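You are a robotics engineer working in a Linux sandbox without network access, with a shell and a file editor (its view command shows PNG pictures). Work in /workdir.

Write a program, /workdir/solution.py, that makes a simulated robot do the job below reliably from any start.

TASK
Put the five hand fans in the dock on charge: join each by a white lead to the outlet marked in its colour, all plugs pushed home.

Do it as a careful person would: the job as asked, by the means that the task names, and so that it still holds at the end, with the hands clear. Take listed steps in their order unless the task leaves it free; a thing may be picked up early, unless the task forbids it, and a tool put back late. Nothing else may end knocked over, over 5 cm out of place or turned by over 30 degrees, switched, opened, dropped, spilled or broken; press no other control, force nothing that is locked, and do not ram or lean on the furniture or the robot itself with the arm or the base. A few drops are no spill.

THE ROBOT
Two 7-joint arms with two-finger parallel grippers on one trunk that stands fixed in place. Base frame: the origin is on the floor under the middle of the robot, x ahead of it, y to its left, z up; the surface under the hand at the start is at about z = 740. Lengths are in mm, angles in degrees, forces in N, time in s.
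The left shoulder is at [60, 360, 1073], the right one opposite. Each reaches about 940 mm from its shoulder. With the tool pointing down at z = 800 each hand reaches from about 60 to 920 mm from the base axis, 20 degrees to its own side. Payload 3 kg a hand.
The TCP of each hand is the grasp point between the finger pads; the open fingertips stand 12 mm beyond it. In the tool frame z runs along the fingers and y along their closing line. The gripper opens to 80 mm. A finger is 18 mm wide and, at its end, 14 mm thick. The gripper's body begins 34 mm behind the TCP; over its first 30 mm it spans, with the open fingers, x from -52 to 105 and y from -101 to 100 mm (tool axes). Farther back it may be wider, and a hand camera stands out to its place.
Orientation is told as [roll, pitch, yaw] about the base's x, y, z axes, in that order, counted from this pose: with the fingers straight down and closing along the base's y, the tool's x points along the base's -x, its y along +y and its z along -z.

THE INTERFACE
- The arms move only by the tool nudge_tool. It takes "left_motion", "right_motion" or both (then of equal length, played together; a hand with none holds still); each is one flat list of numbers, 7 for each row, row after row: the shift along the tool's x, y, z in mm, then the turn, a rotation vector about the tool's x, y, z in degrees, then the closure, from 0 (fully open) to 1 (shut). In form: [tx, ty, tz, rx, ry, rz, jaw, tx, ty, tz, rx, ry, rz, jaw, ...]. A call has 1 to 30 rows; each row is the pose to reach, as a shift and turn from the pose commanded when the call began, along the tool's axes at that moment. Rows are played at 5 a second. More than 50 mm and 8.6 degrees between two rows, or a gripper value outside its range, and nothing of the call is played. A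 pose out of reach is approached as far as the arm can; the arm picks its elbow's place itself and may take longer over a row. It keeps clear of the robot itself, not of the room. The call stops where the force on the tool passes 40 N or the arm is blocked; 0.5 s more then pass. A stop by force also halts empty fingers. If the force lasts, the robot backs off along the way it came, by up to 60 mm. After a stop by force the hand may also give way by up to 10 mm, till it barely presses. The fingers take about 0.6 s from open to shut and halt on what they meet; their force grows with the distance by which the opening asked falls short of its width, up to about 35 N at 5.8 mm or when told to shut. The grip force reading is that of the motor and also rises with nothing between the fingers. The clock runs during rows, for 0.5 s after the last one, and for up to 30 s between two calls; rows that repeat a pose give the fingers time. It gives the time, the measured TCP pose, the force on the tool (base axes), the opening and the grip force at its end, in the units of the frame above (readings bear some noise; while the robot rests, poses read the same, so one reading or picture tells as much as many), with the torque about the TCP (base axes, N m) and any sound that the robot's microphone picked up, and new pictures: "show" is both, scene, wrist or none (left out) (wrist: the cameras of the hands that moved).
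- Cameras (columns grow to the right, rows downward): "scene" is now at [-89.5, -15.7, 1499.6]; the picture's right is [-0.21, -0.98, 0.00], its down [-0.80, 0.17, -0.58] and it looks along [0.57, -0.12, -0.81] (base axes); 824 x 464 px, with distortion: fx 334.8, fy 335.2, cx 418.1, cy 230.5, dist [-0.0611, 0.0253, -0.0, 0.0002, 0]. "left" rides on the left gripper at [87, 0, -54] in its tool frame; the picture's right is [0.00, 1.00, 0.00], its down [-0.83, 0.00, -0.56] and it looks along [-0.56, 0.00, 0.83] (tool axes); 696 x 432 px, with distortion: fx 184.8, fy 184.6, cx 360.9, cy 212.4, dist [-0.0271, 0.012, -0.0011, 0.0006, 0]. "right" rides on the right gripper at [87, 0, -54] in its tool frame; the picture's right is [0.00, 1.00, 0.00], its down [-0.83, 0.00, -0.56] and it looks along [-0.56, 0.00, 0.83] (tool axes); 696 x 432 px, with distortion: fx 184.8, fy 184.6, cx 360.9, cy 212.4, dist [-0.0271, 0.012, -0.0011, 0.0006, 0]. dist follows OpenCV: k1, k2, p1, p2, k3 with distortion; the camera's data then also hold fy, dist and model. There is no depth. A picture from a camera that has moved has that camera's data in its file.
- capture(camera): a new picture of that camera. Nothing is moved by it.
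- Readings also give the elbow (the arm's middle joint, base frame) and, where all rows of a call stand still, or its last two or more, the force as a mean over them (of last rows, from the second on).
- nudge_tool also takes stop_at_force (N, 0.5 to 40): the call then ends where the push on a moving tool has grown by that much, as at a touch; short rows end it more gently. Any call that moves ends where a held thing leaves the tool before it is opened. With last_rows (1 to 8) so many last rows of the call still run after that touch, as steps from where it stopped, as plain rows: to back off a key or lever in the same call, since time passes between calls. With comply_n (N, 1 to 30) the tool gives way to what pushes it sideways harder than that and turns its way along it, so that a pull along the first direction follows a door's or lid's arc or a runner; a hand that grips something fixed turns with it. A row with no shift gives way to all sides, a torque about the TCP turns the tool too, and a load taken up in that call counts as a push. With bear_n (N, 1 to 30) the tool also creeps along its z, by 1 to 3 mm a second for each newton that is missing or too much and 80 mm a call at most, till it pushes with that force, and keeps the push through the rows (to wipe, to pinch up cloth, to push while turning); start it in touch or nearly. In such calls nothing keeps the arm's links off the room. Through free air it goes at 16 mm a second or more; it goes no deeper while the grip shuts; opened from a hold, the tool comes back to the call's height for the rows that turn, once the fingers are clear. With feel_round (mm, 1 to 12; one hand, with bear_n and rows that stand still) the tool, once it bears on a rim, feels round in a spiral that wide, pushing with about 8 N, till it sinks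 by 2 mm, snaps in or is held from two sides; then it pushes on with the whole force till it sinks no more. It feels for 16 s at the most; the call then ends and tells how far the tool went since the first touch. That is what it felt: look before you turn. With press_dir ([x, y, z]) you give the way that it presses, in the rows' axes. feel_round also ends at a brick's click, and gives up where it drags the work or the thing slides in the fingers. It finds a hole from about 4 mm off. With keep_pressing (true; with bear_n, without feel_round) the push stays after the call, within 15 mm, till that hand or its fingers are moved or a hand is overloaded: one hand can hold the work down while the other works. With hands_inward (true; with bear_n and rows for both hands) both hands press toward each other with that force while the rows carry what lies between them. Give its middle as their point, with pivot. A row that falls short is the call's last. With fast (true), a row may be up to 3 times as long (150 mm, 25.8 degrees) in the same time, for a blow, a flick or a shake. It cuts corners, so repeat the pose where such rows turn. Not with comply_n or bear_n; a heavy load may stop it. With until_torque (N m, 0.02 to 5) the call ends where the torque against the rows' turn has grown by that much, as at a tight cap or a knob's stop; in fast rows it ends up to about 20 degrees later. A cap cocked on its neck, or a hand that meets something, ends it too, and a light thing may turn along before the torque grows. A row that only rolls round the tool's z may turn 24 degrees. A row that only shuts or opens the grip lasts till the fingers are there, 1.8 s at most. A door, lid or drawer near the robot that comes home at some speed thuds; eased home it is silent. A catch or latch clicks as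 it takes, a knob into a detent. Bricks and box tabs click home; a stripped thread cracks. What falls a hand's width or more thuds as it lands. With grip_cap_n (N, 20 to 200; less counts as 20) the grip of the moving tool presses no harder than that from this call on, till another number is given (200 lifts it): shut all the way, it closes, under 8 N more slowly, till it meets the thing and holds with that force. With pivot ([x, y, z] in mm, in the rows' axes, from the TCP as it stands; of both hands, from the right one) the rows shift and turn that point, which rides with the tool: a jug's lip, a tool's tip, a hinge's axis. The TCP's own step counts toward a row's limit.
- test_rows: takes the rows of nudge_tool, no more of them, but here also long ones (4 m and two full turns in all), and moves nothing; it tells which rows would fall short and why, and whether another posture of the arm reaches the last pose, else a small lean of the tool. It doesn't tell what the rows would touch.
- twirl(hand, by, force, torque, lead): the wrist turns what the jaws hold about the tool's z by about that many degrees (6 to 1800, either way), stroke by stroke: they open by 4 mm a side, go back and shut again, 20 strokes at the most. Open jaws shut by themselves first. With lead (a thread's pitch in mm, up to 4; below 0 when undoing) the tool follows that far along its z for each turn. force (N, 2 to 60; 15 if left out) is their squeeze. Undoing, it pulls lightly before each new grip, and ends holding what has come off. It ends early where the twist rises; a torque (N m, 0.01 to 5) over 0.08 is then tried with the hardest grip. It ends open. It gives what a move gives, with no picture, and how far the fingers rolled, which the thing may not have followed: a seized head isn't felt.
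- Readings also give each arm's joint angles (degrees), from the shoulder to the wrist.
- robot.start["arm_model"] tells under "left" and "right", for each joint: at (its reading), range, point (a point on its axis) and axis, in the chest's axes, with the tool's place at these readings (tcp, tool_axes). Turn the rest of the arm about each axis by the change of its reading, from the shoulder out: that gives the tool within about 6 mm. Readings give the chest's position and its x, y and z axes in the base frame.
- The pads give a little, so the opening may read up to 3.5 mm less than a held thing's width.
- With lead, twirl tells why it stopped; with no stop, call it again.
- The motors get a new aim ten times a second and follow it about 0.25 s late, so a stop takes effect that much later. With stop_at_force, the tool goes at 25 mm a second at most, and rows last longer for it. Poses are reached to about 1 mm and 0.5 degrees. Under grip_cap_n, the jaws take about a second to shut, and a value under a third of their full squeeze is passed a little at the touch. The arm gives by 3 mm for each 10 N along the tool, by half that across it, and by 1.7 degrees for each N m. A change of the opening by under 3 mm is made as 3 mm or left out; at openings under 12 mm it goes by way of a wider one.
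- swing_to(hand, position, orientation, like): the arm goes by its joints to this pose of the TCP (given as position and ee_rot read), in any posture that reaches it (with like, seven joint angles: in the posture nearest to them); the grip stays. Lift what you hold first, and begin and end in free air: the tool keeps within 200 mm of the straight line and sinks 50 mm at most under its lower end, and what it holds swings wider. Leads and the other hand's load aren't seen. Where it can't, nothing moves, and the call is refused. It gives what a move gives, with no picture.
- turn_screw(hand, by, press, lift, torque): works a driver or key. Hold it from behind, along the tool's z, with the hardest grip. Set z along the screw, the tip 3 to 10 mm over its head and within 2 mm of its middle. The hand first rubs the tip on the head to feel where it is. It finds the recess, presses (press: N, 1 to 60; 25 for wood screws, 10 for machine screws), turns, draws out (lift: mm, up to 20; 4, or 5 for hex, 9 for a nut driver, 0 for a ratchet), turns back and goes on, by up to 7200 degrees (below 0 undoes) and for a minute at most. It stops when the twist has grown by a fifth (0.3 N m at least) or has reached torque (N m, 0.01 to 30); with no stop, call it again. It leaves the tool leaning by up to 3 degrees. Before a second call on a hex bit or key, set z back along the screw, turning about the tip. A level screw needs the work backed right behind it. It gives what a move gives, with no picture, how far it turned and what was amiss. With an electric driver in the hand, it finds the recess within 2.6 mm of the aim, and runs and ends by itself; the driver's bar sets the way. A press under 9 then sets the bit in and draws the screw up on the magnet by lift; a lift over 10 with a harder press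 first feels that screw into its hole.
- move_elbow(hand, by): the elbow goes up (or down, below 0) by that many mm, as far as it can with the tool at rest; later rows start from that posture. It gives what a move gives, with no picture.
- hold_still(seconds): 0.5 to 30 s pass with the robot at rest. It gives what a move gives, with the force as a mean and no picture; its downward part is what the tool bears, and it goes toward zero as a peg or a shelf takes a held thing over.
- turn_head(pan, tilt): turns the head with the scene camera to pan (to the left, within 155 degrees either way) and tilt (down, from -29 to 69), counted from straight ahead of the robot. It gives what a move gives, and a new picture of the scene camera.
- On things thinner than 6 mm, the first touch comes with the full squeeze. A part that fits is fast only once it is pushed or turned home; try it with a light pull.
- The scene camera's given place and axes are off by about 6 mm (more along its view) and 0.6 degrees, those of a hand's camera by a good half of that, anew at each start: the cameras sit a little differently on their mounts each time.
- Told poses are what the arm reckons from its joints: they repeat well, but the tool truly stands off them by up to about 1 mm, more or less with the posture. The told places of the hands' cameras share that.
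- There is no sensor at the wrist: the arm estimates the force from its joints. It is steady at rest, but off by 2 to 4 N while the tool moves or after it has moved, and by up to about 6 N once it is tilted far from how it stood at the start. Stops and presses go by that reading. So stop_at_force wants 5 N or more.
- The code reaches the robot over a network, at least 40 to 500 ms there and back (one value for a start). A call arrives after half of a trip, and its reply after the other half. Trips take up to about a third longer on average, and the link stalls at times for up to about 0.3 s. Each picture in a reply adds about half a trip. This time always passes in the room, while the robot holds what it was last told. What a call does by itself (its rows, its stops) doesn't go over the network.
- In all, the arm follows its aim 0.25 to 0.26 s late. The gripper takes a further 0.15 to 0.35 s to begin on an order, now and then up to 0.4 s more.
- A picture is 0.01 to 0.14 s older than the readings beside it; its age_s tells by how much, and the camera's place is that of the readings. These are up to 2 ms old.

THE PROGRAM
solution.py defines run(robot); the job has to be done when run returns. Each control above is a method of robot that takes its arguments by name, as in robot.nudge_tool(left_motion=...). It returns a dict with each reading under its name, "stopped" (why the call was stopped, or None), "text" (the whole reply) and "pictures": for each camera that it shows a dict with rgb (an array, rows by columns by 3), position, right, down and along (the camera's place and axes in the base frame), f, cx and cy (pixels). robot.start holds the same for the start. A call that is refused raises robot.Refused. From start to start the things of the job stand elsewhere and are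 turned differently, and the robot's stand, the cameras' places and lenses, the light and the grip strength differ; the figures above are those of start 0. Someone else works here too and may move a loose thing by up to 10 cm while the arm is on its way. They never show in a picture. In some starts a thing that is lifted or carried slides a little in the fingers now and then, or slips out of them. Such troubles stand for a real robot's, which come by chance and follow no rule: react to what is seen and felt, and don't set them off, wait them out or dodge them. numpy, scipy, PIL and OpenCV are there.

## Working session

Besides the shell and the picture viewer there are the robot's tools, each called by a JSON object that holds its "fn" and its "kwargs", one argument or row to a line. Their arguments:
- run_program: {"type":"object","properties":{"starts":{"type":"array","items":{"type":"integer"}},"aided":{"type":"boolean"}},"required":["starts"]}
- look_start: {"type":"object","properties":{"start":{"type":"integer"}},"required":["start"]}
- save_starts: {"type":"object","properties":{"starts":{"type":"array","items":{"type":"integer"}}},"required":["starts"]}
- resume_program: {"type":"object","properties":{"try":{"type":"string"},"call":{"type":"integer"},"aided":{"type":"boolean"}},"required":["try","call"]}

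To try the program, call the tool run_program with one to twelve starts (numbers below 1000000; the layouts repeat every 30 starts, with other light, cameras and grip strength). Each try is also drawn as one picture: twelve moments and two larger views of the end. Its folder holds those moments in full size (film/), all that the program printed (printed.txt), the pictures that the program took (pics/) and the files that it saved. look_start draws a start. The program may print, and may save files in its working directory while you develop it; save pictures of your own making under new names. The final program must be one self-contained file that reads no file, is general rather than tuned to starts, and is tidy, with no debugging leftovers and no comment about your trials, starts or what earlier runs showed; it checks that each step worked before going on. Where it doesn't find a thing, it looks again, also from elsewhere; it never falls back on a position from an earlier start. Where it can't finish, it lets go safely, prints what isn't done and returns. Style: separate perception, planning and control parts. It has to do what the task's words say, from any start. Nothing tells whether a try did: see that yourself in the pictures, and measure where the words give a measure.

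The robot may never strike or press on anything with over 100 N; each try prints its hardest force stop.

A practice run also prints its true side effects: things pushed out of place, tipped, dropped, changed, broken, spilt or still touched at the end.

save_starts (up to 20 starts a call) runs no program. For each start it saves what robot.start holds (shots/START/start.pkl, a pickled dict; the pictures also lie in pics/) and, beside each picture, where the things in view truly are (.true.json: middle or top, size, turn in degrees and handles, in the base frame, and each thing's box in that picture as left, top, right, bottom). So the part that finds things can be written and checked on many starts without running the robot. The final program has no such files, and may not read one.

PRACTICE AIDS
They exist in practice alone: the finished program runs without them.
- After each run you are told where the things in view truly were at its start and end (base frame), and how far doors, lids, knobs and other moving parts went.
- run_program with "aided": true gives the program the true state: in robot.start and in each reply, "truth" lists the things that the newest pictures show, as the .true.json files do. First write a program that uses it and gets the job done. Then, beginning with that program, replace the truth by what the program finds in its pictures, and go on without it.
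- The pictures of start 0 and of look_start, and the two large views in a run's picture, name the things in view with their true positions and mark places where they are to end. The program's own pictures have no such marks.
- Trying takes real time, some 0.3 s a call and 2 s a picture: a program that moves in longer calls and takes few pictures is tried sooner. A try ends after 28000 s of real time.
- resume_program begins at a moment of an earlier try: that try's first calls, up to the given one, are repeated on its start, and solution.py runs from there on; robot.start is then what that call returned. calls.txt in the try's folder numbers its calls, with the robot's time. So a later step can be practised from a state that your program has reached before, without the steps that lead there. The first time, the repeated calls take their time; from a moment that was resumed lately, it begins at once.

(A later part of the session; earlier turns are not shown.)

```bash
cd /workdir && cat src/f_plan.py
```

```text
# ============================================================================
# Planning
# ============================================================================

# A plug is taken with the hand leaning back over its cord, and put in with the hand leaning forward.
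GRASP_TILT = -48.0
INSERTION_TILT = {LARGE: 42.0, SMALL: 39.5}   # the lesser keeps the camera off the hub
GRASP_BACK = {LARGE: 6.0, SMALL: 7.0}      # how far behind the plug's middle the TCP goes
CLEAN = 7.0                                # a grasp that costs less has a good hold and takes no cord with it
TRAVEL_HEIGHT = 175.0                      # of the TCP over the table
TETHER_REACH = 278.0                       # how far from one plugged end the other may be laid down
LANDING_X = -130.0                         # where, in the dock's frame, a hanging plug is let down
RUN_IN = 22.0                              # a plug is drawn forward as it is laid down, which straightens its cord
STRAIGHT_LEAD = 385.0                      # between the plugs of a lead that is laid out
HANGING = 40.0                             # how far behind the TCP the cord hangs from a plug in the leaning grasp


@dataclass
class Station:
    """A pose of the TCP. The yaw isn't wrapped, so it tells which way round the wrist goes."""
    p: np.ndarray
    yaw: float = 0.0
    tilt: float = 0.0
    roll: float = 0.0

    @property
    def angles(self):
        return vec(self.yaw, self.tilt, self.roll)

    @property
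    def pose(self):
        return Pose(self.p, tool_axes(*self.angles))

    def shifted(self, shift):
        return replace(self, p=self.p + shift)

    def at_height(self, z):
        return replace(self, p=vec(self.p[0], self.p[1], z))

    def toward(self, other, share):
        return Station(self.p + share * (other.p - self.p), *(self.angles + share * (other.angles - self.angles)))

    def following(self, before, after):
        """This station, moved over the table as a plug is from one pose to another."""
        swing = wrap(heading(after.R[:, 0]) - heading(before.R[:, 0]))
        return Station(after.p + turn(0, 0, swing) @ (self.p - before.p), self.yaw + swing, self.tilt).at_height(self.p[2])


def camera_station(place, yaw=0.0, tilt=CAMERA_DOWN_TILT):
    return Station(place - tool_axes(yaw, tilt) @ CAMERA_IN_TOOL, yaw, tilt)


def wrist_yaw(hand, yaw):
    """The equal yaw that lies in this wrist's range."""
    return SIDE[hand] * ((SIDE[hand] * yaw + 215) % 360 - 215)


def fingertip_depth(tilt):
    """How far the fingers' lowest edge lies below the TCP."""
    return 12 * np.cos(np.radians(tilt)) + 9 * abs(np.sin(np.radians(tilt)))


@lru_cache
def hand_points(opening, shut_to=None):
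    """Points on the underside of the hand, with the fingers' way from this opening to a narrower one."""
    inside = (opening if shut_to is None else shut_to + 3) / 2
    fingers = [(x, side * y, z) for side in (1, -1) for z, half, inner, outer in
               ((12, 9, 0, 14), (8, 9, 0, 14.5), (2, 9, 0, 15), (-4, 9, 0, 15), (-10, 10, 2, 21), (-16, 11, 4, 27),
                (-25, 12, 5, 31))
               for x in np.linspace(-half, half, 5) for y in np.linspace(inside + inner, opening / 2 + outer, 6)]
    body = [(x, y, z) for y in np.linspace(-106, 106, 28)
            for x, z in ((0, -32), (-23, -32), (23, -32), (-32, -42), (32, -42), (-34, -62), (34, -62))]
    block = [(x, y, z) for y in np.linspace(-27, 27, 9) for x, z in ((-42, -43), (-52, -43), (-52, -52), (-53, -65),
                                                                     (-54, -80), (-47, -110), (-47, -135))]
    camera = [(x, y, z) for y in (-18, 0, 18) for x, z in ((55, -52), (74, -50), (91, -44), (110, -66))]
    return np.array(fingers + body + block + camera, float)


def obstacles(dock, holes):
    """Boxes, in the dock's frame, round the dock and the plugs that stand in these holes."""
    return DOCK_BOXES + [(p - (9, 12, 0), p + (9, 12, 48)) for p in map(dock.frame.local, holes)]


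class Relief:
    """Heights over the table of all that is in the hand's way when it goes for one plug, or for a cord."""

    def __init__(self, survey, leads, plug=None, with_own_cord=True):
        self.survey, self.table = survey, survey.dock.table
        self.heights = np.where(survey.white > 0.6, 2 * CORD_RADIUS, -np.inf).astype(np.float32)
        self.without([plug] if plug else [])
        for lead in sorted(leads, key=lambda lead: plug not in lead.plugs):
            if lead.cord is not None and plug not in lead.plugs:
                self._stroke(lead.cord, 2, 2 * CORD_RADIUS)
            elif lead.cord is not None and not with_own_cord:
                near, far = np.array_split(lead.cord if plug is lead.small else lead.cord[::-1], 2)
                self._stroke(near, 11, -np.inf)
                self._stroke(far, 4, 2 * CORD_RADIUS)
        for other in survey.plugs:
            if other is not plug:
                self._stroke(other.spine(7)[1:-1], other.shape.body[1] - 3, 2 * other.pose.p[2] - other.lowest
                             - self.table + 1)
        x, y = np.meshgrid(survey.XS, survey.YS, indexing="ij")
        for low, high in survey.boxes:
            inside = (x > low[0] - 2) & (x < high[0] + 2) & (y > low[1] - 2) & (y < high[1] + 2)
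            self.heights[inside] = np.maximum(self.heights[inside], high[2] + HUB_HEIGHT + 1.5)

    def _stroke(self, points, width, height):
        mask = np.zeros(self.heights.shape, np.uint8)
        line = np.column_stack(self.survey.cell(np.array(points))[::-1]).astype(np.int32)
        cv2.polylines(mask, [line], False, 1, int(round(width / Survey.CELL)))
        self.heights[mask > 0] = height

    def without(self, plugs, cord=None):
        """Count these plugs, and this cord, as taken away."""
        for plug in plugs:
            self._stroke([plug.tail - 6 * plug.axis, plug.pose.p + 17 * plug.axis], plug.shape.body[1] + 9, -np.inf)
        if cord is not None:
            self._stroke(cord, 11, -np.inf)
        return self

    def blockage(self, points):
        """Per set of points: (how many touch cords alone, how deep the deepest lies in something taller)."""
        heights = self.heights[self.survey.cell(points)]
        depth = heights - (points[..., 2] - self.table)
        tall = heights > 2 * CORD_RADIUS
        return ((depth > 0) & ~tall).sum(-1), np.where(tall, np.maximum(depth, 0), 0).max(-1)


@dataclass
class Grasp:
    station: Station
    opening: float
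    cost: float = 0.0
    slack: float = 0.0      # for a grasp on a cord, how much of it lies between the fingers and the plug


def leaning_station(hand, plug, table, askew=0.0):
    """Where the hand takes a plug so that it can put it in. The fingers straighten a plug that lies askew."""
    yaw = heading(plug.axis) + 180 + askew
    place = plug.pose.p + GRASP_BACK[plug.shape] * direction(yaw)
    return Station(vec(place[0], place[1], table + fingertip_depth(GRASP_TILT)), wrist_yaw(hand, yaw), GRASP_TILT)


def leaning_grasp(hand, plug, relief):
    """The leaning grasp, if the plug lies flat on bare table and the hand has room; else None."""
    width = plug.shape.body[1]
    bed = lying(plug.shape, plug.pose.p, heading(plug.axis), relief.table - 3).apply(
        [(x, side * (width / 2 + y), 0) for x in range(-16, 23, 3) for y in (2, 4, 6) for side in (1, -1)])
    if plug.roll > 15 or abs(plug.pitch) > 6 or plug.lowest > relief.table + 2.5 or relief.blockage(bed)[0] > 2:
        return None
    for askew, gap in ((0, 5), (0, 3), (8, 5), (-8, 5)):
        station = leaning_station(hand, plug, relief.table, askew)
        cords, depth = relief.blockage(station.pose.apply(hand_points(width + 2 * gap, width)))
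        if cords < 3 and depth == 0 and -130 < SIDE[hand] * station.yaw < 125:
            return Grasp(station, width + 2 * gap)
    return None


def faces_tip(station, plug):
    """Whether the camera is on the side of the plug's tip, as in the leaning grasp."""
    return direction(station.yaw) @ plug.axis < 0


def upright_grasps(hand, plug, relief, leans=(0, -15, 15)):
    """Grasps from above that have room, best first. Those that touch no cord cost less than CLEAN."""
    grasps, width = [], plug.shape.body[2 if plug.on_edge else 1]
    for along, rise, flip, lean, gap in itertools.product((0, -5, 5, -10, 10), (1.2, 4.3), (180, 0), leans, (5, 3)):
        place = plug.pose.p + along * plug.axis
        height = max(relief.table, place[2] - plug.shape.body[2] / 2 - 2) + rise + fingertip_depth(lean)
        station = Station(vec(place[0], place[1], height), wrist_yaw(hand, heading(plug.axis) + flip), lean)
        cords, depth = relief.blockage(station.pose.apply(hand_points(width + 2 * gap, width)))
        if depth == 0:
            cost = min(cords, 12) + 0.1 * cords + 0.15 * abs(along) + 2.5 * (rise - 1.2) + 0.08 * abs(lean)
            grasps.append(Grasp(station, width + 2 * gap, cost + 0.5 * (5 - gap)))
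    return sorted(grasps, key=lambda grasp: grasp.cost + CLEAN / 2 * (not faces_tip(grasp.station, plug)))


def cord_grasps(hand, cord, evidence, relief):
    """Grasps from above on a cord, given from its plug on, that have room and take nothing else; best first."""
    grasps, dock = [], relief.survey.dock
    local = dock.frame.local(cord)
    for k in range(1, len(cord) - 2):
        way, height = unit(cord[k + 2] - cord[k - 1]), cord[k, 2] - relief.table
        if evidence[max(k - 2, 0):k + 3].mean() < 0.55 or abs(way[2]) > 0.9 or local[k, 0] < dock.edge + 14:
            continue
        for swing, overlap, opening in itertools.product((0, -25, 25, 180, 155, 205), (9, 4.5, 0.5), (22, 13)):
            tips = max(height - overlap, 0.0) if height > 7 else 0.0
            station = Station(vec(*cord[k, :2], relief.table + tips + fingertip_depth(0)),
                              wrist_yaw(hand, heading(way) + swing))
            cords, depth = relief.blockage(station.pose.apply(hand_points(opening, 8.0)))
            if depth == 0 and cords < 3:
                cost = (0.1 * k * CORD_STEP + 0.1 * abs(wrap(2 * swing)) + 0.02 * abs(station.yaw) + 2 * cords
                        + 0.7 * (9 - overlap) + 3 * (opening < 20) * (1 + (height > 7)) + 4 * (local[k, 0] > 10))
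                grasps.append(Grasp(station, opening, cost, (k + 1) * CORD_STEP))
    return sorted(grasps, key=lambda grasp: grasp.cost)


def hauling_way(hand, grasp, plug, way, place, relief, tether):
    """Stations by which a plug is lifted on its cord, which runs this way in the fingers, and laid down at a place.

    None if the cord's other end would be pulled."""
    start, axis, hang = grasp.station, place.R[:, 0], grasp.slack + plug.shape.length
    yaw = start.yaw + np.clip(wrap(heading(-axis) - heading(way)), -70, 70)
    yaw = yaw if wrist_yaw(hand, yaw) == yaw else start.yaw
    tip = vec(*(place.p + axis * plug.shape.length / 2)[:2], relief.table + fingertip_depth(0))
    below = np.vstack([np.linspace(a, b, 30) for a, b in ((plug.pose.p, start.p), (start.p, tip))])
    height = min(hang, 130.0) + max(relief.blockage(np.column_stack([below[:, :2], np.full(60, relief.table)]))[1], 0)
    laying = [Station(tip - back * axis + up * UP, yaw) for back, up in
              ((18, height), (18, 0.8 * min(hang, 130.0)), (0.65 * hang, 0.45 * min(hang, 130.0)), (0.95 * hang, 5.0))]
    for k, station in enumerate(laying):
        depth = relief.blockage(station.pose.apply(hand_points(grasp.opening + 8)))[1]
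        laying[k] = station.shifted((depth + 8) * (depth > 0) * UP)
    stations = [start.at_height(max(laying[0].p[2], start.p[2] + 20))] + laying
    if tether is None or all(np.linalg.norm(s.p - tether - 35 * UP) < CORD_LENGTH - 45 - grasp.slack for s in stations):
        return stations
    return None


def leaning_over(start, goal, table):
    """Stations by which the fingers, on both sides of a plug, go from an upright grasp to the leaning one."""
    stations = [start.toward(replace(goal, yaw=start.yaw), share) for share in np.linspace(0, 1, 8)[1:]]
    return [station.at_height(table + fingertip_depth(station.tilt) + 2.0) for station in stations]


def scrapes(hand, plug, relief):
    """Strokes of a fingertip's edge that draw a flat plug out to where it can be grasped, best first.

    Each is (station, shift)."""
    width, top, options = plug.shape.body[1], 2 * plug.pose.p[2] - plug.lowest, []
    track = [(x, y, 0) for x in np.linspace(-0.4, 0.45, 10) * plug.shape.length for y in np.linspace(0, 1, 10)]
    for yaw, length in itertools.product(heading(plug.axis) + vec(90, -90), (14, 22, 30)):
        shift = -length * direction(yaw)
        swept = vec(*plug.pose.p[:2], relief.table + 1) + np.array(track) @ [
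            direction(heading(plug.axis)), shift * (1 + (width / 2 + 3) / length), UP]
        cords, depth = relief.blockage(swept)
        grasps = [upright_grasps(hand, Plug(plug.shape, plug.pose.shifted(shift * (1 + error / length))), relief, (0,))
                  for error in (-3, 1)]
        cost = 0.1 * length + np.mean([min([grasp.cost for grasp in some], default=np.inf) for some in grasps])
        if depth > 0 or cost > CLEAN + 3:
            continue
        for tilt, beyond, along in itertools.product((30, 24, 18), (2.0, 0.5, -1.0), (0, 7, -7)):
            edge = plug.pose.p + (width / 2 + beyond) * direction(yaw) + along * plug.axis
            edge[2] = top - 3.2
            start = Station(edge - tool_axes(yaw, tilt) @ (9, 0, 12), wrist_yaw(hand, yaw), tilt)
            hull = start.pose.apply(hand_points(3.0)) + np.linspace(0, 1, 4)[:, None, None] * shift
            if relief.blockage(hull.reshape(-1, 3))[1] == 0:
                options.append((cost + 0.3 * cords - 1.5 * beyond + 0.15 * abs(along) - 0.05 * tilt
                                + 0.01 * abs(start.yaw), start, shift))
    return [option[1:] for option in sorted(options, key=lambda option: option[0])]


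def bearing(dock, socket, points):
    """The direction from a socket to these points: 0 toward the table's front, more than 0 to the left."""
    local = dock.frame.local(points) - dock.frame.local(socket)
    return np.degrees(np.arctan2(local[..., 1], -local[..., 0]))


def table_spots(hand, relief, span):
    """Points of the table, in this range of x in the dock's frame, that have been seen and that a hand can work at."""
    survey = relief.survey
    spots = plane_grid(survey.dock.frame, np.arange(*span, 10.0), np.arange(-450, 451, 15.0), -HUB_HEIGHT).reshape(-1, 3)
    return spots[survey.known[survey.cell(spots)] & (SIDE[hand] * spots[:, 1] > -270)]


def crowding(hand, shape, relief, spots, yaw):
    """The cost of a plug's lying at each spot with its tail toward yaw, where the hand needs room to lean over it."""
    model = Plug(shape, lying(shape, (0, 0), yaw + 180, 0))
    bed = plane_grid(Pose(0.5 * UP, model.pose.R), np.arange(-30, 30, 3.5), np.arange(-30, 31, 3.5)).reshape(-1, 3)
    hull = hand_points(shape.body[1] + 12) * (1, 1.02, 1)
    points = np.vstack([bed, leaning_station(hand, model, 0).shifted(-3 * model.axis).pose.apply(hull),
                        Station(13 * UP, yaw).pose.apply(hull)])
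    cords, depth = relief.blockage(spots[:, None] + points[points[:, 2] < 90])
    wrist, upright = (np.linalg.norm((spots - back * model.axis - SHOULDER * (1, SIDE[hand], 1))[:, :2], axis=1)
                      for back in (130, 0))
    strain = np.maximum(wrist - 630, 0) + np.maximum(300 - wrist, 0) + np.maximum(275 - upright, 0)
    return (4 * np.minimum(cords, 10) + 0.5 * cords + 100 * (depth > 0) + 5 * depth + 0.5 * strain + 0.03 * abs(yaw)
            + 0.2 * max(SIDE[hand] * yaw - 75, 0))


def remoteness(spots, hole, avoid):
    """The cost of spots that are far from a hole, if one is given, or within some (point, radius) to be avoided."""
    cost = sum(20.0 * (np.linalg.norm(spots - point, axis=1) < radius) for point, radius in avoid)
    return cost if hole is None else cost + 0.4 * np.maximum(abs(spots - hole)[:, 1] - 250, 0)


def resting_places(hand, plug, lead, relief, span, hole, avoid, reach=TETHER_REACH):
    """(cost, pose), best first, in which a plug could be laid on bare table with room for the hand to lean over.

    hole, if any, is the next that its lead goes into. A cord that is pushed back, kinked or turned far would spring
    or twist."""
    dock, shape, tether = relief.survey.dock, plug.shape, lead.socket
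    anchor = tether if lead.cord is None else lead.cord[len(lead.cord) // 2]
    anchor = plug.tail - 150 * plug.axis if anchor is None else anchor
    spots = table_spots(hand, relief, span)
    if tether is not None:
        spots = spots[np.linalg.norm(spots - tether, axis=1) < reach]
    distance = np.linalg.norm(spots - plug.pose.p, axis=1)
    penalty = 0.1 * distance + 0.3 * np.maximum(distance - 150, 0) + remoteness(spots, hole, avoid)
    if tether is None:
        penalty += 0.25 * np.maximum(np.linalg.norm(plug.pose.p - anchor) - np.linalg.norm(spots - anchor, axis=1), 0)
        penalty += 30 * plug.on_edge * (distance < 60)
    elif plug.on_edge:      # an arch of cord that leans to one side twists it; drawn taut to the other side, it doesn't
        wanted = -np.copysign(25, bearing(dock, tether, plug.pose.p))
        penalty += 3 * abs(bearing(dock, tether, spots) - wanted) + reach - np.linalg.norm(spots - tether, axis=1)
    else:
        penalty += 0.6 * np.maximum(abs(bearing(dock, tether, spots)) - 20, 0)
    options = []
    for yaw in SIDE[hand] * np.arange(-105, 106, 15):
        trailing = anchor - spots - 25 * direction(yaw)
        kink = abs(wrap(np.degrees(np.arctan2(trailing[:, 1], trailing[:, 0])) - yaw))
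        swing = abs(wrap(yaw + 180 - heading(plug.axis)))
        cost = (penalty + crowding(hand, shape, relief, spots, yaw) + 0.3 * np.maximum(kink - 25, 0)
                + 0.08 * swing + 0.5 * max(swing - 50, 0) * (not plug.on_edge))
        options += [(cost[i], lying(shape, spots[i], yaw + 180, relief.table)) for i in np.argsort(cost)[:2]]
    return sorted(options, key=lambda option: option[0])


def straight_places(hand, relief, hole, avoid):
    """Poses (small plug, large plug), best first, in which a lead could lie straight along the table's front."""
    dock, options = relief.survey.dock, []
    spots = table_spots(hand, relief, (dock.edge + 48, -70))
    for yaw in dock.yaw + vec(90, -90):
        ends = spots + STRAIGHT_LEAD * direction(yaw)
        track = spots[:, None] + np.arange(30, 130, 4)[:, None] * direction(yaw) + 0.5 * UP
        room = ends[:, None] + Station(13 * UP, yaw).pose.apply(hand_points(40.0))
        cost = (crowding(hand, SMALL, relief, spots, yaw) + remoteness(spots, hole, avoid) + 3 * relief.blockage(track)[1]
                + 0.5 * np.minimum(relief.blockage(room)[0], 20) + 3 * relief.blockage(room)[1]
                + 0.02 * abs(spots - hole)[:, 1] + 0.05 * abs(dock.frame.local(spots)[:, 0] - LANDING_X - 20))
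        usable = (abs(ends[:, 1]) < 500) & (abs(dock.frame.local(ends)[:, 1]) < 470) & (SIDE[hand] * ends[:, 1] > -250)
        options += [(cost[i], lying(SMALL, spots[i], yaw + 180, relief.table), lying(LARGE, ends[i], yaw, relief.table))
                    for i in np.argsort(cost) if usable[i]][:12:3]
    return [option[1:] for option in sorted(options, key=lambda option: option[0])]


def spreading_way(hand, start, plug, foot, place, far_place, crosswise, relief):
    """Stations by which a plug, gripped from above, is lifted over foot till its lead hangs free, and is then drawn
    down to a place so that the other plug comes to lie at far_place. Held crosswise, it gives that one a quarter turn."""
    run = place.R[:, 0]
    if crosswise:
        place = Pose(place.p, turn(0, 0, -90 * np.sign(run[1])) @ place.R)
    end = start.following(plug.pose, place)
    end = replace(end, yaw=wrist_yaw(hand, end.yaw))
    depth = relief.blockage(end.pose.apply(hand_points(40.0)))[1]

    def above(point, height, station=end):
        return replace(station, p=vec(*point[:2], relief.table + height)).shifted(
            HANGING * turn(0, 0, station.yaw - start.yaw) @ plug.axis)
    top, tip = CORD_LENGTH + LARGE.length + 50, far_place.p - 50 * run
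    lifted = above(foot, 250, start)
    return [start.toward(lifted, 0.35).at_height(relief.table + 125), lifted, above(foot, top, start),
            *[above(tip, top)] * 8, above(tip, top - 45), above(tip + 80 * run, top - 85),
            above(tip + 210 * run, top - 190), end.shifted(45 * UP - 20 * run), end.shifted((depth + 6) * UP)]


def insertion_station(hole, held, dock, height, tilt=None):
    """The station at which the held plug (given in tool axes) stands upright with its tip this high over a hole."""
    if tilt is None:
        tilt = 90 - np.degrees(np.arctan2(held.axis[2], held.axis[0]))
    tip = held.pose.p + held.axis * held.shape.length / 2
    return Station(hole + height * UP - tool_axes(dock.yaw, tilt) @ tip, dock.yaw, tilt)


def leaning_mouth(hole, held, dock, lean):
    """The station at which the held plug's tip meets a hole, with the plug leaning this far toward the robot.

    Where the hand can't lean so far it is drawn back instead, and the plug turns in the fingers."""
    beyond = max(lean - (3 if held.shape is SMALL else 6), 0)
    station = insertion_station(hole, held, dock, 0, INSERTION_TILT[held.shape] + lean - beyond)
    return station.shifted(-0.42 * beyond * dock.frame.R[:, 0])


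def landing_place(relief, socket):
    """A bare place in front of a socket on which the other plug of its lead can be let down."""
    dock = relief.survey.dock
    row = dock.frame.local(socket)[1]
    wanted = row + 0.3 * np.clip(row, -FAN_PITCH, FAN_PITCH) * (abs(row) < 1.5 * FAN_PITCH)
    ys = wanted + np.arange(-60, 61, 10)
    spots = plane_grid(dock.frame, [LANDING_X], ys, -HUB_HEIGHT)[0]
    bed = plane_grid(Pose(0.5 * UP, dock.frame.R), np.arange(-20, 70, 3), np.arange(-35, 36, 3)).reshape(-1, 3)
    cords, depth = relief.blockage(spots[:, None] + bed)
    return spots[np.argmin(0.3 * abs(ys - wanted) + np.minimum(cords, 40) + 3 * depth)]


def lifting_foot(dock, lead):
    """The place over which a lead is lifted off the table."""
    x, y, z = dock.frame.local(lead.middle)
    return dock.frame.apply((np.clip(x, LANDING_X, -50), y, z))


def dangling_way(start, over, foot, landing):
    """Stations from a leaning grasp to over a hole, by which the lead is lifted over foot till it hangs free, which
    parts it from other leads and undoes its coils, and is let down with its other plug on the landing place."""
    def above(place, height):
        return replace(start, p=vec(*place[:2], landing[2] + height) - HANGING * direction(start.yaw))
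    top = CORD_LENGTH + LARGE.length + 50
    lifted, down = above(foot, 250), above(landing, top - 70)
    return [start.toward(lifted, 0.35).at_height(landing[2] + 125), lifted, above(foot, top), *[above(landing, top)] * 6,
            down, down.toward(over, 0.4).at_height(landing[2] + 285), down.toward(over, 0.8).at_height(landing[2] + 205)]


def over_lane(dock, socket, lane, height, span):
    """The point over a lane, this high over the table, that is span away from the plug that stands in a socket."""
    x, row, z = dock.frame.local(socket)
    aside, rise = np.clip(lane - row, -130, 130), height - HUB_HEIGHT - z - 33
    return dock.frame.apply((x - np.sqrt(span ** 2 - aside ** 2 - rise ** 2), row + aside, height - HUB_HEIGHT))


def drawing_out(dock, lead, station):
    """Stations that draw a lifted plug toward the table's front till its plugged cord is nearly taut, first low and
    then higher. That takes the cord out from beside and under the fan's loop. The plug's tail faces the fan."""
    row = dock.frame.local(lead.socket)[1]
    lane = row + np.clip(lead.lane - row, -50, 50)
    return [replace(station, p=over_lane(dock, lead.socket, lane, height, span))
            for height, span in ((48, 315), (150, 310))]


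def arching_ways(start, over, lead, dock):
    """Ways from a leaning grasp to over a hole, by which a cord that is plugged into a fan at its other end is
    lifted clear of the fan's loop; best first."""
    ways, lifted = [], start.shifted(28 * UP)
    for tilt in (-25, 0, start.tilt):
        low, high = drawing_out(dock, lead, replace(start, yaw=dock.yaw, tilt=tilt))
        top = replace(high.toward(over, 0.45), p=over_lane(dock, lead.socket, dock.frame.local(high.p)[1], 265, 266))
        ways.append([lifted, low, high, top, over.at_height(lead.socket[2] + 175)])
    return ways + [[lifted, *ways[0][2:]], [lifted, *ways[0][3:]]]


def carrying_height(grasp, end, axis, relief):
    """How far a plug is lifted so that it and the hand clear all that lies on their way."""
    hull = np.vstack([hand_points(grasp.opening), box_corners((-33, -9, 0), (33, 9, 14))])
    behind = end.shifted(-RUN_IN * axis)
    swept = [a.toward(b, share).pose.apply(hull) for a, b in ((grasp.station, behind), (behind, end))
             for share in np.linspace(0, 1, 16)]
    return relief.blockage(np.vstack(swept))[1] + 22


def carrying_way(start, end, axis, lift, lead, dock):
    """Stations by which a plug is taken to where it lies along this axis, with its cord lifted over things."""
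    last = [end.shifted(lift * UP), end.shifted(10 * UP)]
    if lead.socket is None:
        extra = np.clip(0.5 * np.linalg.norm(end.p - start.p) - lift, 0, 50)
        return [start.shifted((lift + extra) * UP),
                end.shifted((lift + extra) * UP - (RUN_IN + 0.4 * extra) * axis)] + last
    facing = replace(end, yaw=end.yaw + wrap(dock.yaw - heading(-axis)))
    across = replace(end, p=over_lane(dock, lead.socket, dock.frame.local(end.p)[1], 150, 290))
    return [start.shifted(lift * UP), *drawing_out(dock, lead, facing), across] + last


def low_way(start, over):
    return [start.shifted(100 * UP + 26 * unit(over.p - start.p))]


def transfer_ways(start, over, lead, dock, landing):
    """The ways by which a plug of this lead can go from a leaning grasp to over its hole, best first."""
    if lead.socket is not None:
        return arching_ways(start, over, lead, dock) + [low_way(start, over)]
    foot = lifting_foot(dock, lead)
    return [dangling_way(start, over, landing + share * (foot - landing), landing) for share in (1, 0.5, 0)] + [
        low_way(start, over)]


def next_fan(fans, dock):
    """Middle fans first, and none whose large plug would stand where the camera must go for a later one."""
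    def blocks(fan):
        outlet = ROW[dock.outlet_of_fan[fan]] * OUTLET_PITCH
        return any(abs(outlet - ROW[other] * FAN_PITCH) < 30 for other in fans if other != fan)
    return min(fans, key=lambda fan: (blocks(fan), abs(ROW[fan]), fan))


def lead_for(fan, fans, leads, dock):
    """Of the leads that fall to this fan's side when all are shared out along the row, the one farthest in front."""
    places = dock.frame.local([lead.middle for lead in leads])
    doubts = [(lead.doubt + 150 * (len(lead.plugs) < 2)) ** 2 for lead in leads]
    cost = (places[:, 1] - FAN_PITCH * ROW[fans, None]) ** 2 + doubts
    cost[fans.index(fan)] -= 1e7
    shares = [j for i, j in zip(*linear_sum_assignment(cost)) if np.sign(ROW[fans[i]]) == np.sign(ROW[fan])]
    return leads[min(shares, key=lambda j: dock.frame.local([plug.pose.p for plug in leads[j].plugs])[:, 0].mean())]
```

```bash
cd /workdir && cat src/h_job.py | head -420
```

```text
# ============================================================================
# The job
# ============================================================================

TABLE_GUESS = 740.0
PARKING = vec(400, 560, 1060)
# (yaw, tilt, the camera's place in the dock's frame) for the left hand; mirrored for the right.
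CALIBRATION_VIEWS = [(0, -34, (0, 0, 190)), (0, 10, (-10, 60, 170)), (0, 45, (-110, 0, 125)),
                     (-55, 0, (-50, 85, 160)), (-110, -15, (10, 70, 175))]
SURVEY_PLACES = [(-45, -130, 215), (-120, -20, 200), (-45, 90, 215), (-120, 200, 200), (-30, 310, 205)]
FAR_SURVEY_PLACE = (-100, 440, 200)
# The camera's place and the tool's tilt.
DOCK_VIEWS = [(-90, -100, 175, 10), (10, -60, 230, -15), (-60, 0, 195, 0), (10, 60, 230, -15), (-90, 100, 175, 10)]
LOOSE_OPENING = 10.0        # hides little of a picture and still can't shut on a cord
SURVEY_REACH = 130.0        # how far past the robot's middle a hand's camera goes
ROUNDS = 2
STEPS_PER_PLUG = 14
FEELING_FORCE, PUSH_FORCE = 15.0, 28.0      # a firm push beside the hole would turn the plug in the fingers
# Where, as (x, y) in the dock's frame, and with what lean a plug is tried that misses its hole.
SEARCH_PATTERN = [(0, 0, 0), (1.5, 0, 0), (-1.5, 0, 0), (3.0, 0, 3), (-3.0, 0, -3), (0, 1.3, 0), (0, -1.3, 0),
                  (4.5, 0, 3), (-1.5, 0, -9), (1.5, 1.3, 0), (1.5, -1.3, 0), (-1.5, 1.3, -2), (-1.5, -1.3, -2),
                  (6.0, 0, 3), (-4.5, 0, -7), (7.5, 0, 3), (-6.0, 0, -11)]
LEANS = (0, -5, 4, -10, 8, -15, 12, -20)     # with which a plug is pushed that sticks part way


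class Job:
    def __init__(self, robot):
        self.robot = robot
        self.arms = {hand: Arm(robot, hand) for hand in SIDE}
        self.working = None             # the arm that is over the table
        self.rough_dock = None          # the dock's frame as the head's camera has it
        self.leads = []                 # the unfinished leads as last seen
        self.lead = None                # the one of them that is being worked on
        self.seated = set()             # (shape, fan) of each plug that is home
        self.begin_plug()
        self.taken_at = None            # the station at which the plug in the fingers was picked up
        self.way_back = []              # stations that lead back toward it with the cord clear of the dock

    def begin_plug(self):
        self.setbacks = self.spreads = self.scrapes_in_a_row = self.carries_in_a_row = 0
        self.tried_places = []          # (point, radius) where a plug has been laid down
        self.tried_grasps = []          # where the cord has been reached for
        self.approached = None          # (hand, station) of the grasp that is under way
        self.blocked = []               # such grasps in the course of which an arm didn't get through

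    # ---- arms

    def park(self, arm):
        arm.withdraw(PARKING * (1, arm.side, 1))

    def take_over(self, hand):
        """Get the other arm out of the way, and this one ready over the table."""
        arm = self.arms[hand]
        if self.working not in (None, arm):
            self.park(self.working)
        elif self.working is arm:
            along = np.clip(arm.side * arm.dock.frame.local(arm.station.p)[1], 0, 300)
            arm.withdraw(arm.dock.frame.apply((-80, arm.side * along, 220)))
        self.working = arm
        return arm

    def route(self, arm, goal):
        """Stations that lead up, over everything, and to the place above goal."""
        height = (arm.dock.table if arm.dock else TABLE_GUESS) + TRAVEL_HEIGHT
        rise = [arm.station.at_height(height)] if arm.station.p[2] < height - 25 else []
        return rise + [goal if goal.p[2] > height - 25 else goal.at_height(height)]

    def look_from(self, arm, station):
        arm.move(*self.route(arm, station), station)
        return arm.look()

    # ---- the dock

    def find_dock(self):
        best = (None, 0.0)
        for pan, tilt in ((0, 54), (-18, 50), (18, 50), (0, 40)):
            view = View(self.robot.turn_head(pan=pan, tilt=tilt)["pictures"]["scene"])
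            best = max(best, locate_dock(view, TABLE_GUESS), key=lambda found: found[1])
            if best[1] > 2.7:
                break
        return best[0]

    def measure_dock(self, arm):
        rough = self.rough_dock
        for attempt in range(3):
            frame, views = rough.nudged(vec(-15 * attempt, 20 * attempt * arm.side, 0, 0, 0, 0)), []
            for yaw, tilt, place in CALIBRATION_VIEWS:
                place = frame.apply(vec(*place) * (1, arm.side, 1))
                views.append(self.look_from(arm, camera_station(place, heading(frame.R[:, 0]) + yaw * arm.side, tilt)))
                if len(views) == 1:
                    rough, _ = locate_labels(views[0], rough)
                    frame = frame if attempt else rough
            result = calibrate(views, rough)
            if result:
                arm.mount, arm.dock = result
                debug("dock", arm.hand, arm.mount, arm.dock.frame.p, arm.dock.yaw, arm.dock.outlet_of_fan)  #DBG
                return
        raise Setback("the dock could not be measured")

    def check_dock(self):
        """Strike off the plugs that no longer stand in their holes."""
        arm = self.take_over(self.working.hand)
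        views = self.dock_views(arm, arm.dock.frame.p)
        debug("final", views[-1].no)  #DBG
        for shape, fan in [key for key in self.seated if gone_from(views, key[0], self.hole(arm, *key))]:
            print(f"The {shape.name} plug of fan {fan + 1} from the left has come out.")
            self.seated.remove((shape, fan))
            if shape is LARGE:
                self.leads.append(Lead(socket=arm.dock.sockets[fan]))

    def hole(self, arm, shape, fan):
        return arm.dock.sockets[fan] if shape is SMALL else arm.dock.outlets[arm.dock.outlet_of_fan[fan]]

    # ---- the table

    def survey_views(self, arm, places):
        arm.opening = LOOSE_OPENING
        farthest = -SURVEY_REACH - arm.side * arm.dock.frame.p[1]
        places = [arm.dock.frame.apply((x, max(y, farthest) * arm.side, z)) for x, y, z in places]
        if np.linalg.norm(places[-1] - arm.station.p) < np.linalg.norm(places[0] - arm.station.p):
            places.reverse()
        return [self.look_from(arm, camera_station(place, arm.dock.yaw)) for place in places]

    def dock_views(self, arm, place):
        """Pictures of the dock, from above and from the front, round this place in its row."""
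        arm.opening = LOOSE_OPENING
        middle = arm.side * max(arm.side * arm.dock.frame.local(place)[1], -60 - arm.side * arm.dock.frame.p[1])
        return [self.look_from(arm, camera_station(arm.dock.frame.apply((x, middle + y, z)), arm.dock.yaw, tilt))
                for x, y, z, tilt in DOCK_VIEWS]

    def take_stock(self, arm, views):
        """Find the plugs in these pictures of the table and regroup the leads."""
        survey = Survey(views, arm.dock, obstacles(arm.dock, [self.hole(arm, *key) for key in self.seated]))
        debug_survey(arm, survey)  #DBG
        self.leads = pair_plugs(survey, self.leads)
        return survey

    def overview(self):
        """Look over the whole table with both hands, each of which first measures the dock."""
        views = []
        for hand in SIDE:
            arm = self.take_over(hand)
            if not arm.dock:
                self.measure_dock(arm)
            views += self.survey_views(arm, SURVEY_PLACES[1:] + [FAR_SURVEY_PLACE] * bool(self.seated))
        edge = self.take_stock(arm, views).front_edge()
        for arm in self.arms.values():
            arm.dock.edge = edge if np.isinf(arm.dock.edge) else arm.dock.edge

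    def survey(self, arm):
        """Look over this arm's part of the table, from other places after a setback, and find the lead in hand."""
        places = np.array(SURVEY_PLACES) + [(0, 0, 0), (-25, 40, 0), (25, -40, 0)][self.setbacks % 3]
        outermost = max([arm.side * arm.dock.frame.local(p.pose.p)[1] for p in self.lead.plugs], default=0)
        if outermost > 340 or self.setbacks > 1:
            places = np.vstack([places, FAR_SURVEY_PLACE])
        survey = self.take_stock(arm, self.survey_views(arm, places))
        same = [lead for lead in self.leads if lead.socket is self.lead.socket]
        if not same:
            self.leads.append(self.lead)
            raise Setback("no lead is in sight")
        self.lead = min(same, key=lambda lead: unlike(lead, self.lead) + 40 * (not lead.small) + 0.01 * sum(
            np.linalg.norm(lead.plugs[0].pose.p - old.pose.p) for old in self.lead.plugs if lead.plugs))
        for lead in self.leads:
            if lead.socket is not None and lead.large:
                lead.lane = find_lane(survey, lead.large, lead.socket)
        debug_leads(self)  #DBG
        return survey

    # ---- handling plugs on the table

    def approach(self, arm, plug, station, opening):
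        """Look from above a station and come down close over it. Returns the plug as seen there, and the station
        moved with it."""
        arm.opening, self.approached = opening, (arm.hand, station)
        arm.go(*self.route(arm, station), station.shifted(45 * UP), step=32)
        view = arm.look()
        seen = plug_at(view, plug)
        debug_plug("close", view, seen)  #DBG
        if not seen:
            raise Setback(f"the {plug.shape.name} plug is no longer where it was")
        return seen, arm.close_in(station.following(plug.pose, seen.pose), (16,))

    def untried(self, arm, grasp):
        """Whether this grasp is unlike those that the arm couldn't see through."""
        return not any(hand == arm.hand and np.linalg.norm(station.p - grasp.station.p) < 25
                       and np.linalg.norm(station.angles - grasp.station.angles) < 40 for hand, station in self.blocked)

    def best_grasps(self, arm, survey, plug, limit):
        """The best grasp from above under this cost, and the best with the hand the other way round."""
        grasps = [grasp for grasp in upright_grasps(arm.hand, plug, Relief(survey, self.leads, plug))
                  if grasp.cost < limit and self.untried(arm, grasp)]
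        flipped = [g for g in grasps if faces_tip(g.station, plug) != faces_tip(grasps[0].station, plug)]
        return grasps[:1] + flipped[:1]

    def lower(self, arm, station, beyond=0.0):
        """Go down to a station, or a little beyond, till something is felt. Returns the height above the station."""
        for height, step in ((4.0, 4.0), (-beyond, 1.5)):
            if arm.station.p[2] > station.p[2] + height and arm.move(station.shifted(height * UP), step=step,
                                                                     rest=int(height <= 0), stop_at_force=6.0):
                break
        debug("down", arm.pose.p[2] - station.p[2], arm.force)  #DBG
        return arm.pose.p[2] - station.p[2]

    def touch_down(self, arm, station, beyond=0.0):
        """Go down till something is felt, and lift the fingers just enough to open or shut without scraping."""
        self.lower(arm, station, beyond)
        arm.move(arm.station.shifted(0.8 * UP), rest=0)

    def take(self, arm, plug, station):
        """From just above the leaning grasp, touch the table and shut. Returns the plug in tool axes."""
        gap = self.lower(arm, station, 2.5)
        gap = gap if gap < 1.5 else self.lower(arm, station, 2.5)
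        if gap > 2.5:
            raise Setback("the hand met something above the table")
        width = arm.shut()
        debug("grip", width)  #DBG
        if abs(width - plug.shape.body[1] + 0.7) > 0.9:
            raise Setback(f"the fingers didn't shut cleanly on the {plug.shape.name} plug")
        self.taken_at = arm.station
        held = arm.pose.inverse() @ lying(plug.shape, plug.pose.p, arm.station.yaw + 180,
                                          arm.pose.p[2] - fingertip_depth(GRASP_TILT) - max(gap - 0.7, 0))
        return Plug(plug.shape, Pose(held.p * (1, 0, 1), TOOL_DOWN @ turn(0, GRASP_TILT, 0) @ turn(0, 0, 180)))

    def let_go(self, arm):
        """Open a little and draw the fingers back along themselves."""
        self.taken_at, self.way_back = None, []
        arm.open(min(arm.width + 9, FULL_OPENING))
        arm.move(arm.station.shifted(-32 * arm.aim.R[:, 2] + 6 * UP), step=12, rest=0)

    def can_insert(self, arm, way, grasp, hole):
        """Whether the arm can go this way to a leaning grasp, and on from there to the hole."""
        over = Station(hole + (-10, 0, 90), arm.dock.yaw, 20)
        return arm.can_follow(*way, grasp, *low_way(grasp, over), over)

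    def plan_carry(self, arm, survey, lead, plug, hole, limit, avoid):
        """The best grasp under this cost and a resting place, both in reach: (grasp, place, lift), or None."""
        grasps = self.best_grasps(arm, survey, plug, limit)
        if not grasps:
            return None
        relief = Relief(survey, self.leads, plug, with_own_cord=False)
        places = resting_places(arm.hand, plug, lead, relief, (arm.dock.edge + 26, 60), hole, self.tried_places + avoid)
        places = [place for cost, place in places[:8] if cost < places[0][0] + 40 + 20 * self.setbacks]
        for grasp, place in itertools.product(grasps, places):
            start, end = grasp.station, grasp.station.following(plug.pose, place)
            leaning = leaning_station(arm.hand, Plug(plug.shape, place), relief.table)
            if faces_tip(start, plug) and abs(end.yaw - leaning.yaw) > 90:
                continue
            lift = carrying_height(grasp, end, place.R[:, 0], relief)
            way = carrying_way(start, end, place.R[:, 0], lift, lead, arm.dock)
            if arm.can_follow(*self.route(arm, start), start, *way, leaning.shifted(40 * UP), leaning):
                return grasp, place, lift
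        return None

    def grip(self, arm, plug, grasp):
        """Take a plug from above. Returns it as seen just before."""
        seen, start = self.approach(arm, plug, grasp.station, grasp.opening)
        if self.lower(arm, start) > 4.0:
            raise Setback("the fingers met something above the table")
        if arm.shut() < 5:
            raise Setback(f"the fingers missed the {plug.shape.name} plug")
        debug("grip", arm.width)  #DBG
        self.taken_at, self.scrapes_in_a_row = arm.station, 0
        return seen

    def carry(self, arm, lead, plug, grasp, place, lift):
        """Take a plug from above and set it down, still in the fingers."""
        debug("carry", plug.shape.name, grasp.cost, grasp.station.p, grasp.station.angles, place.p, heading(-place.R[:, 0]))  #DBG
        seen = self.grip(arm, plug, grasp)
        end = arm.station.following(seen.pose, place)
        end = end.at_height(max(end.p[2] + place.p[2] - seen.pose.p[2], arm.dock.table + fingertip_depth(end.tilt)))
        plug.pose = place
        self.tried_places.append((place.p, 30.0))
        arm.go(*carrying_way(arm.station, end, plug.axis, lift, lead, arm.dock), step=22, rest=0)
        if arm.width < 5:
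            raise Setback(f"the {plug.shape.name} plug slipped out of the fingers")
        self.touch_down(arm, end)
        self.taken_at = None

    def regrasp(self, arm, plug, relief):
        """Change from the upright to the leaning grasp, with the loosened fingers keeping the plug in line.

        The hand follows a plug that its cord pushes out of them."""
        station = leaning_station(arm.hand, plug, relief.table)
        arm.open(plug.shape.body[1] + (4 if arm.width > plug.shape.body[1] - 2 else 9))     # room to fall flat
        arm.go(*leaning_over(arm.station, station, relief.table), stop_at_force=14.0)
        for _ in range(4):
            view = arm.look()
            plug = plug_near(view, plug, arm.dock)
            debug_plug("caged", view, plug)  #DBG
            if not plug or plug.roll > 25:
                break
            along, aside, _ = (leaning_station(arm.hand, plug, relief.table).p - station.p) @ turn(0, 0, station.yaw)
            askew = abs(wrap(heading(-plug.axis) - station.yaw))
            if abs(along) < 6 and abs(aside) < (arm.opening - plug.shape.body[1]) / 2 + 1 and askew < 22:
                station = station.shifted(along * direction(station.yaw))
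                if abs(along) > 2:
                    arm.go(station.shifted(2.5 * UP), step=3)
                return self.take(arm, plug, station)
            grasp = leaning_grasp(arm.hand, plug, relief)
            if not grasp or abs(grasp.station.yaw - station.yaw) > 45:
                break
            station = grasp.station
            arm.open(max(grasp.opening, arm.opening))
            arm.go(station.shifted(2.5 * UP), step=5, stop_at_force=14.0)
        self.let_go(arm)
        return None

    def scrape(self, arm, plug, relief):
        """Move a plug sideways with a fingertip, if there is a stroke that helps and is in reach."""
        for start, shift in scrapes(arm.hand, plug, relief)[:60:6]:
            if arm.can_follow(*self.route(arm, start), start, start.shifted(shift)):
                self.scrapes_in_a_row += 1
                debug("scrape", plug.shape.name, start.p, start.angles, shift)  #DBG
                if self.lower(arm, self.approach(arm, plug, start, 0.0)[1]) > 5.0:
                    raise Setback("the fingers met something above the plug")
                arm.move(arm.station.shifted(shift), step=3, stop_at_force=12.0)
                arm.move(arm.station.shifted(30 * UP - 0.2 * shift), step=12, rest=0)
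                plug.pose = plug.pose.shifted(shift)
                return True
        return False

    def cord_of(self, arm, survey, shape):
        """The plug in question, and its cord in space from there on, with the evidence for each point.

        The cord is followed from the other end if the plug isn't in sight."""
        plug, tether, dock = self.lead.plug(shape), self.lead.socket, arm.dock
        if not (self.lead.plugs or tether is not None):
            raise Setback("the lead isn't in sight")
        views = survey.pictures
        if not plug or dock.frame.local(plug.tail)[0] > -45:
            views = views + self.dock_views(arm, self.lead.plugs[0].tail if self.lead.plugs else tether)
        if plug:
            return plug, *follow_cord(views, dock, plug.tail, -plug.axis, 150)
        start, way = (tether + 33 * UP, UP) if tether is not None else (self.lead.plugs[0].tail, -self.lead.plugs[0].axis)
        cord, evidence = (part[::-1] for part in follow_cord(views, dock, start, way, CORD_LENGTH))
        if any(np.linalg.norm(cord[:30] - self.hole(arm, *key) - 45 * UP, axis=1).min() < 25 for key in self.seated):
            raise Setback(f"the {shape.name} plug's cord can't be told from one that is plugged in")
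        outward = heading(cord[0] - cord[8])
        plug = Plug(shape, lying(shape, cord[0] + 20 * direction(outward), outward, dock.table))
        return plug, cord[:38], evidence[:38]

    def plan_haul(self, arm, survey, shape, hole):
        """A grasp on the cord near this plug, a resting place and the way there, all in reach; or None."""
        plug, cord, evidence = self.cord_of(arm, survey, shape)
        debug("cord", arm.dock.frame.local(cord[::6]).round().tolist(), evidence.mean())  #DBG
        relief = Relief(survey, self.leads, plug, with_own_cord=False)
        avoid = self.tried_places + [(other.pose.p, 55.0) for other in {plug, *survey.plugs}]
        grasps = cord_grasps(arm.hand, cord, evidence, Relief(survey, self.leads))
        grasps = [g for g in grasps if all(np.linalg.norm(g.station.p - p) > 12 for p in self.tried_grasps)]
        near = [g for g in grasps if g.slack <= 60 + 10 * self.setbacks]
        for grasp in near[:40:8] or [g for g in grasps if g.slack <= 100][:40:8]:
            k = int(grasp.slack / CORD_STEP)
            for _, place in resting_places(arm.hand, plug, self.lead, relief, (arm.dock.edge + 45, -65), hole, avoid,
                                           CORD_LENGTH - 60 - grasp.slack)[:12]:
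                way = hauling_way(arm.hand, grasp, plug, cord[k] - cord[k - 2], place, relief, self.lead.socket)
                if way and arm.can_follow(*self.route(arm, grasp.station), grasp.station, *way):
                    return grasp, place, way
        return None

    def haul(self, arm, survey, shape, hole):
        """Lift a plug that can't be seen or got at by its cord, and lay it down in the open."""
        plan = self.plan_haul(arm, survey, shape, hole)
        if not plan:
            return False
        grasp, place, way = plan
        debug("haul", grasp.slack, grasp.cost, grasp.station.p, grasp.station.yaw, place.p, heading(-place.R[:, 0]))  #DBG
        self.tried_grasps.append(grasp.station.p)
        arm.opening = grasp.opening
        arm.go(*self.route(arm, grasp.station), grasp.station.shifted(45 * UP), step=32)
        self.touch_down(arm, arm.close_in(grasp.station, (16,)), 2.0)
        width = arm.shut(gently=True)
        debug("grip", width)  #DBG
        if not 1.0 < width < 7.5:
            raise Setback("the fingers missed the cord")
        self.tried_places.append((place.p, 30.0))
        self.scrapes_in_a_row = 0
        arm.move(*way, step=5, stop_at_force=8.0)
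        debug_after(self, arm)  #DBG
        self.let_go(arm)
        return True

    def spread(self, arm, survey, hole):
        """Lift the lead by a plug till it hangs free of coils and twists, and lay it out straight."""
        lead = self.lead
        if lead.socket is not None or self.spreads >= 4:
            return False
        relief = Relief(survey, self.leads).without(lead.plugs, lead.cord)
        places = straight_places(arm.hand, relief, hole, self.tried_places)
        for plug in lead.plugs[::-1 if self.spreads % 3 < 2 else 1]:
            for (small, large), grasp in itertools.product(places, self.best_grasps(arm, survey, plug, CLEAN)):
                ends = (small, large) if plug.shape is SMALL else (large, small)
                crosswise = plug.on_edge != (self.spreads == 1 and lead.plugs[0].on_edge)
                way = spreading_way(arm.hand, grasp.station, plug, lifting_foot(arm.dock, lead), *ends, crosswise, relief)
                if arm.can_follow(*self.route(arm, grasp.station), grasp.station, *way):
                    debug("spread", plug.shape.name, grasp.cost, grasp.station.angles, way[-1].angles, small.p, large.p)  #DBG
                    self.spreads += 1
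                    self.grip(arm, plug, grasp)
                    self.tried_places.append((small.p, 30.0))
                    arm.go(*way, step=16, rest=0)
                    lead.small, lead.large, lead.cord = Plug(SMALL, small, 0.5), Plug(LARGE, large, 0.5), None
                    self.carries_in_a_row = 0
                    self.let_go(arm)
                    return True
        return False

    def pick(self, arm, survey, plug, hole):
        """Get the plug into the leaning grasp and return it in tool axes; or, where that can't be done yet, move it
        or a plug that is in its way, and return None."""
        relief = Relief(survey, self.leads, plug)
        grasp = leaning_grasp(arm.hand, plug, relief)
        debug("leaning", bool(grasp), plug.roll, plug.pitch, plug.lowest - relief.table)  #DBG
        if grasp and self.untried(arm, grasp) and self.can_insert(arm, self.route(arm, grasp.station), grasp.station, hole):
            return self.take(arm, *self.approach(arm, plug, grasp.station, grasp.opening))
        if self.carries_in_a_row >= 2 and self.spread(arm, survey, hole):
            return None
        may_scrape = self.scrapes_in_a_row < 3 and not plug.on_edge
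        plan = self.plan_carry(arm, survey, self.lead, plug, hole, CLEAN, [])
        if not plan and (may_scrape and self.scrape(arm, plug, relief) or self.spread(arm, survey, hole)
```

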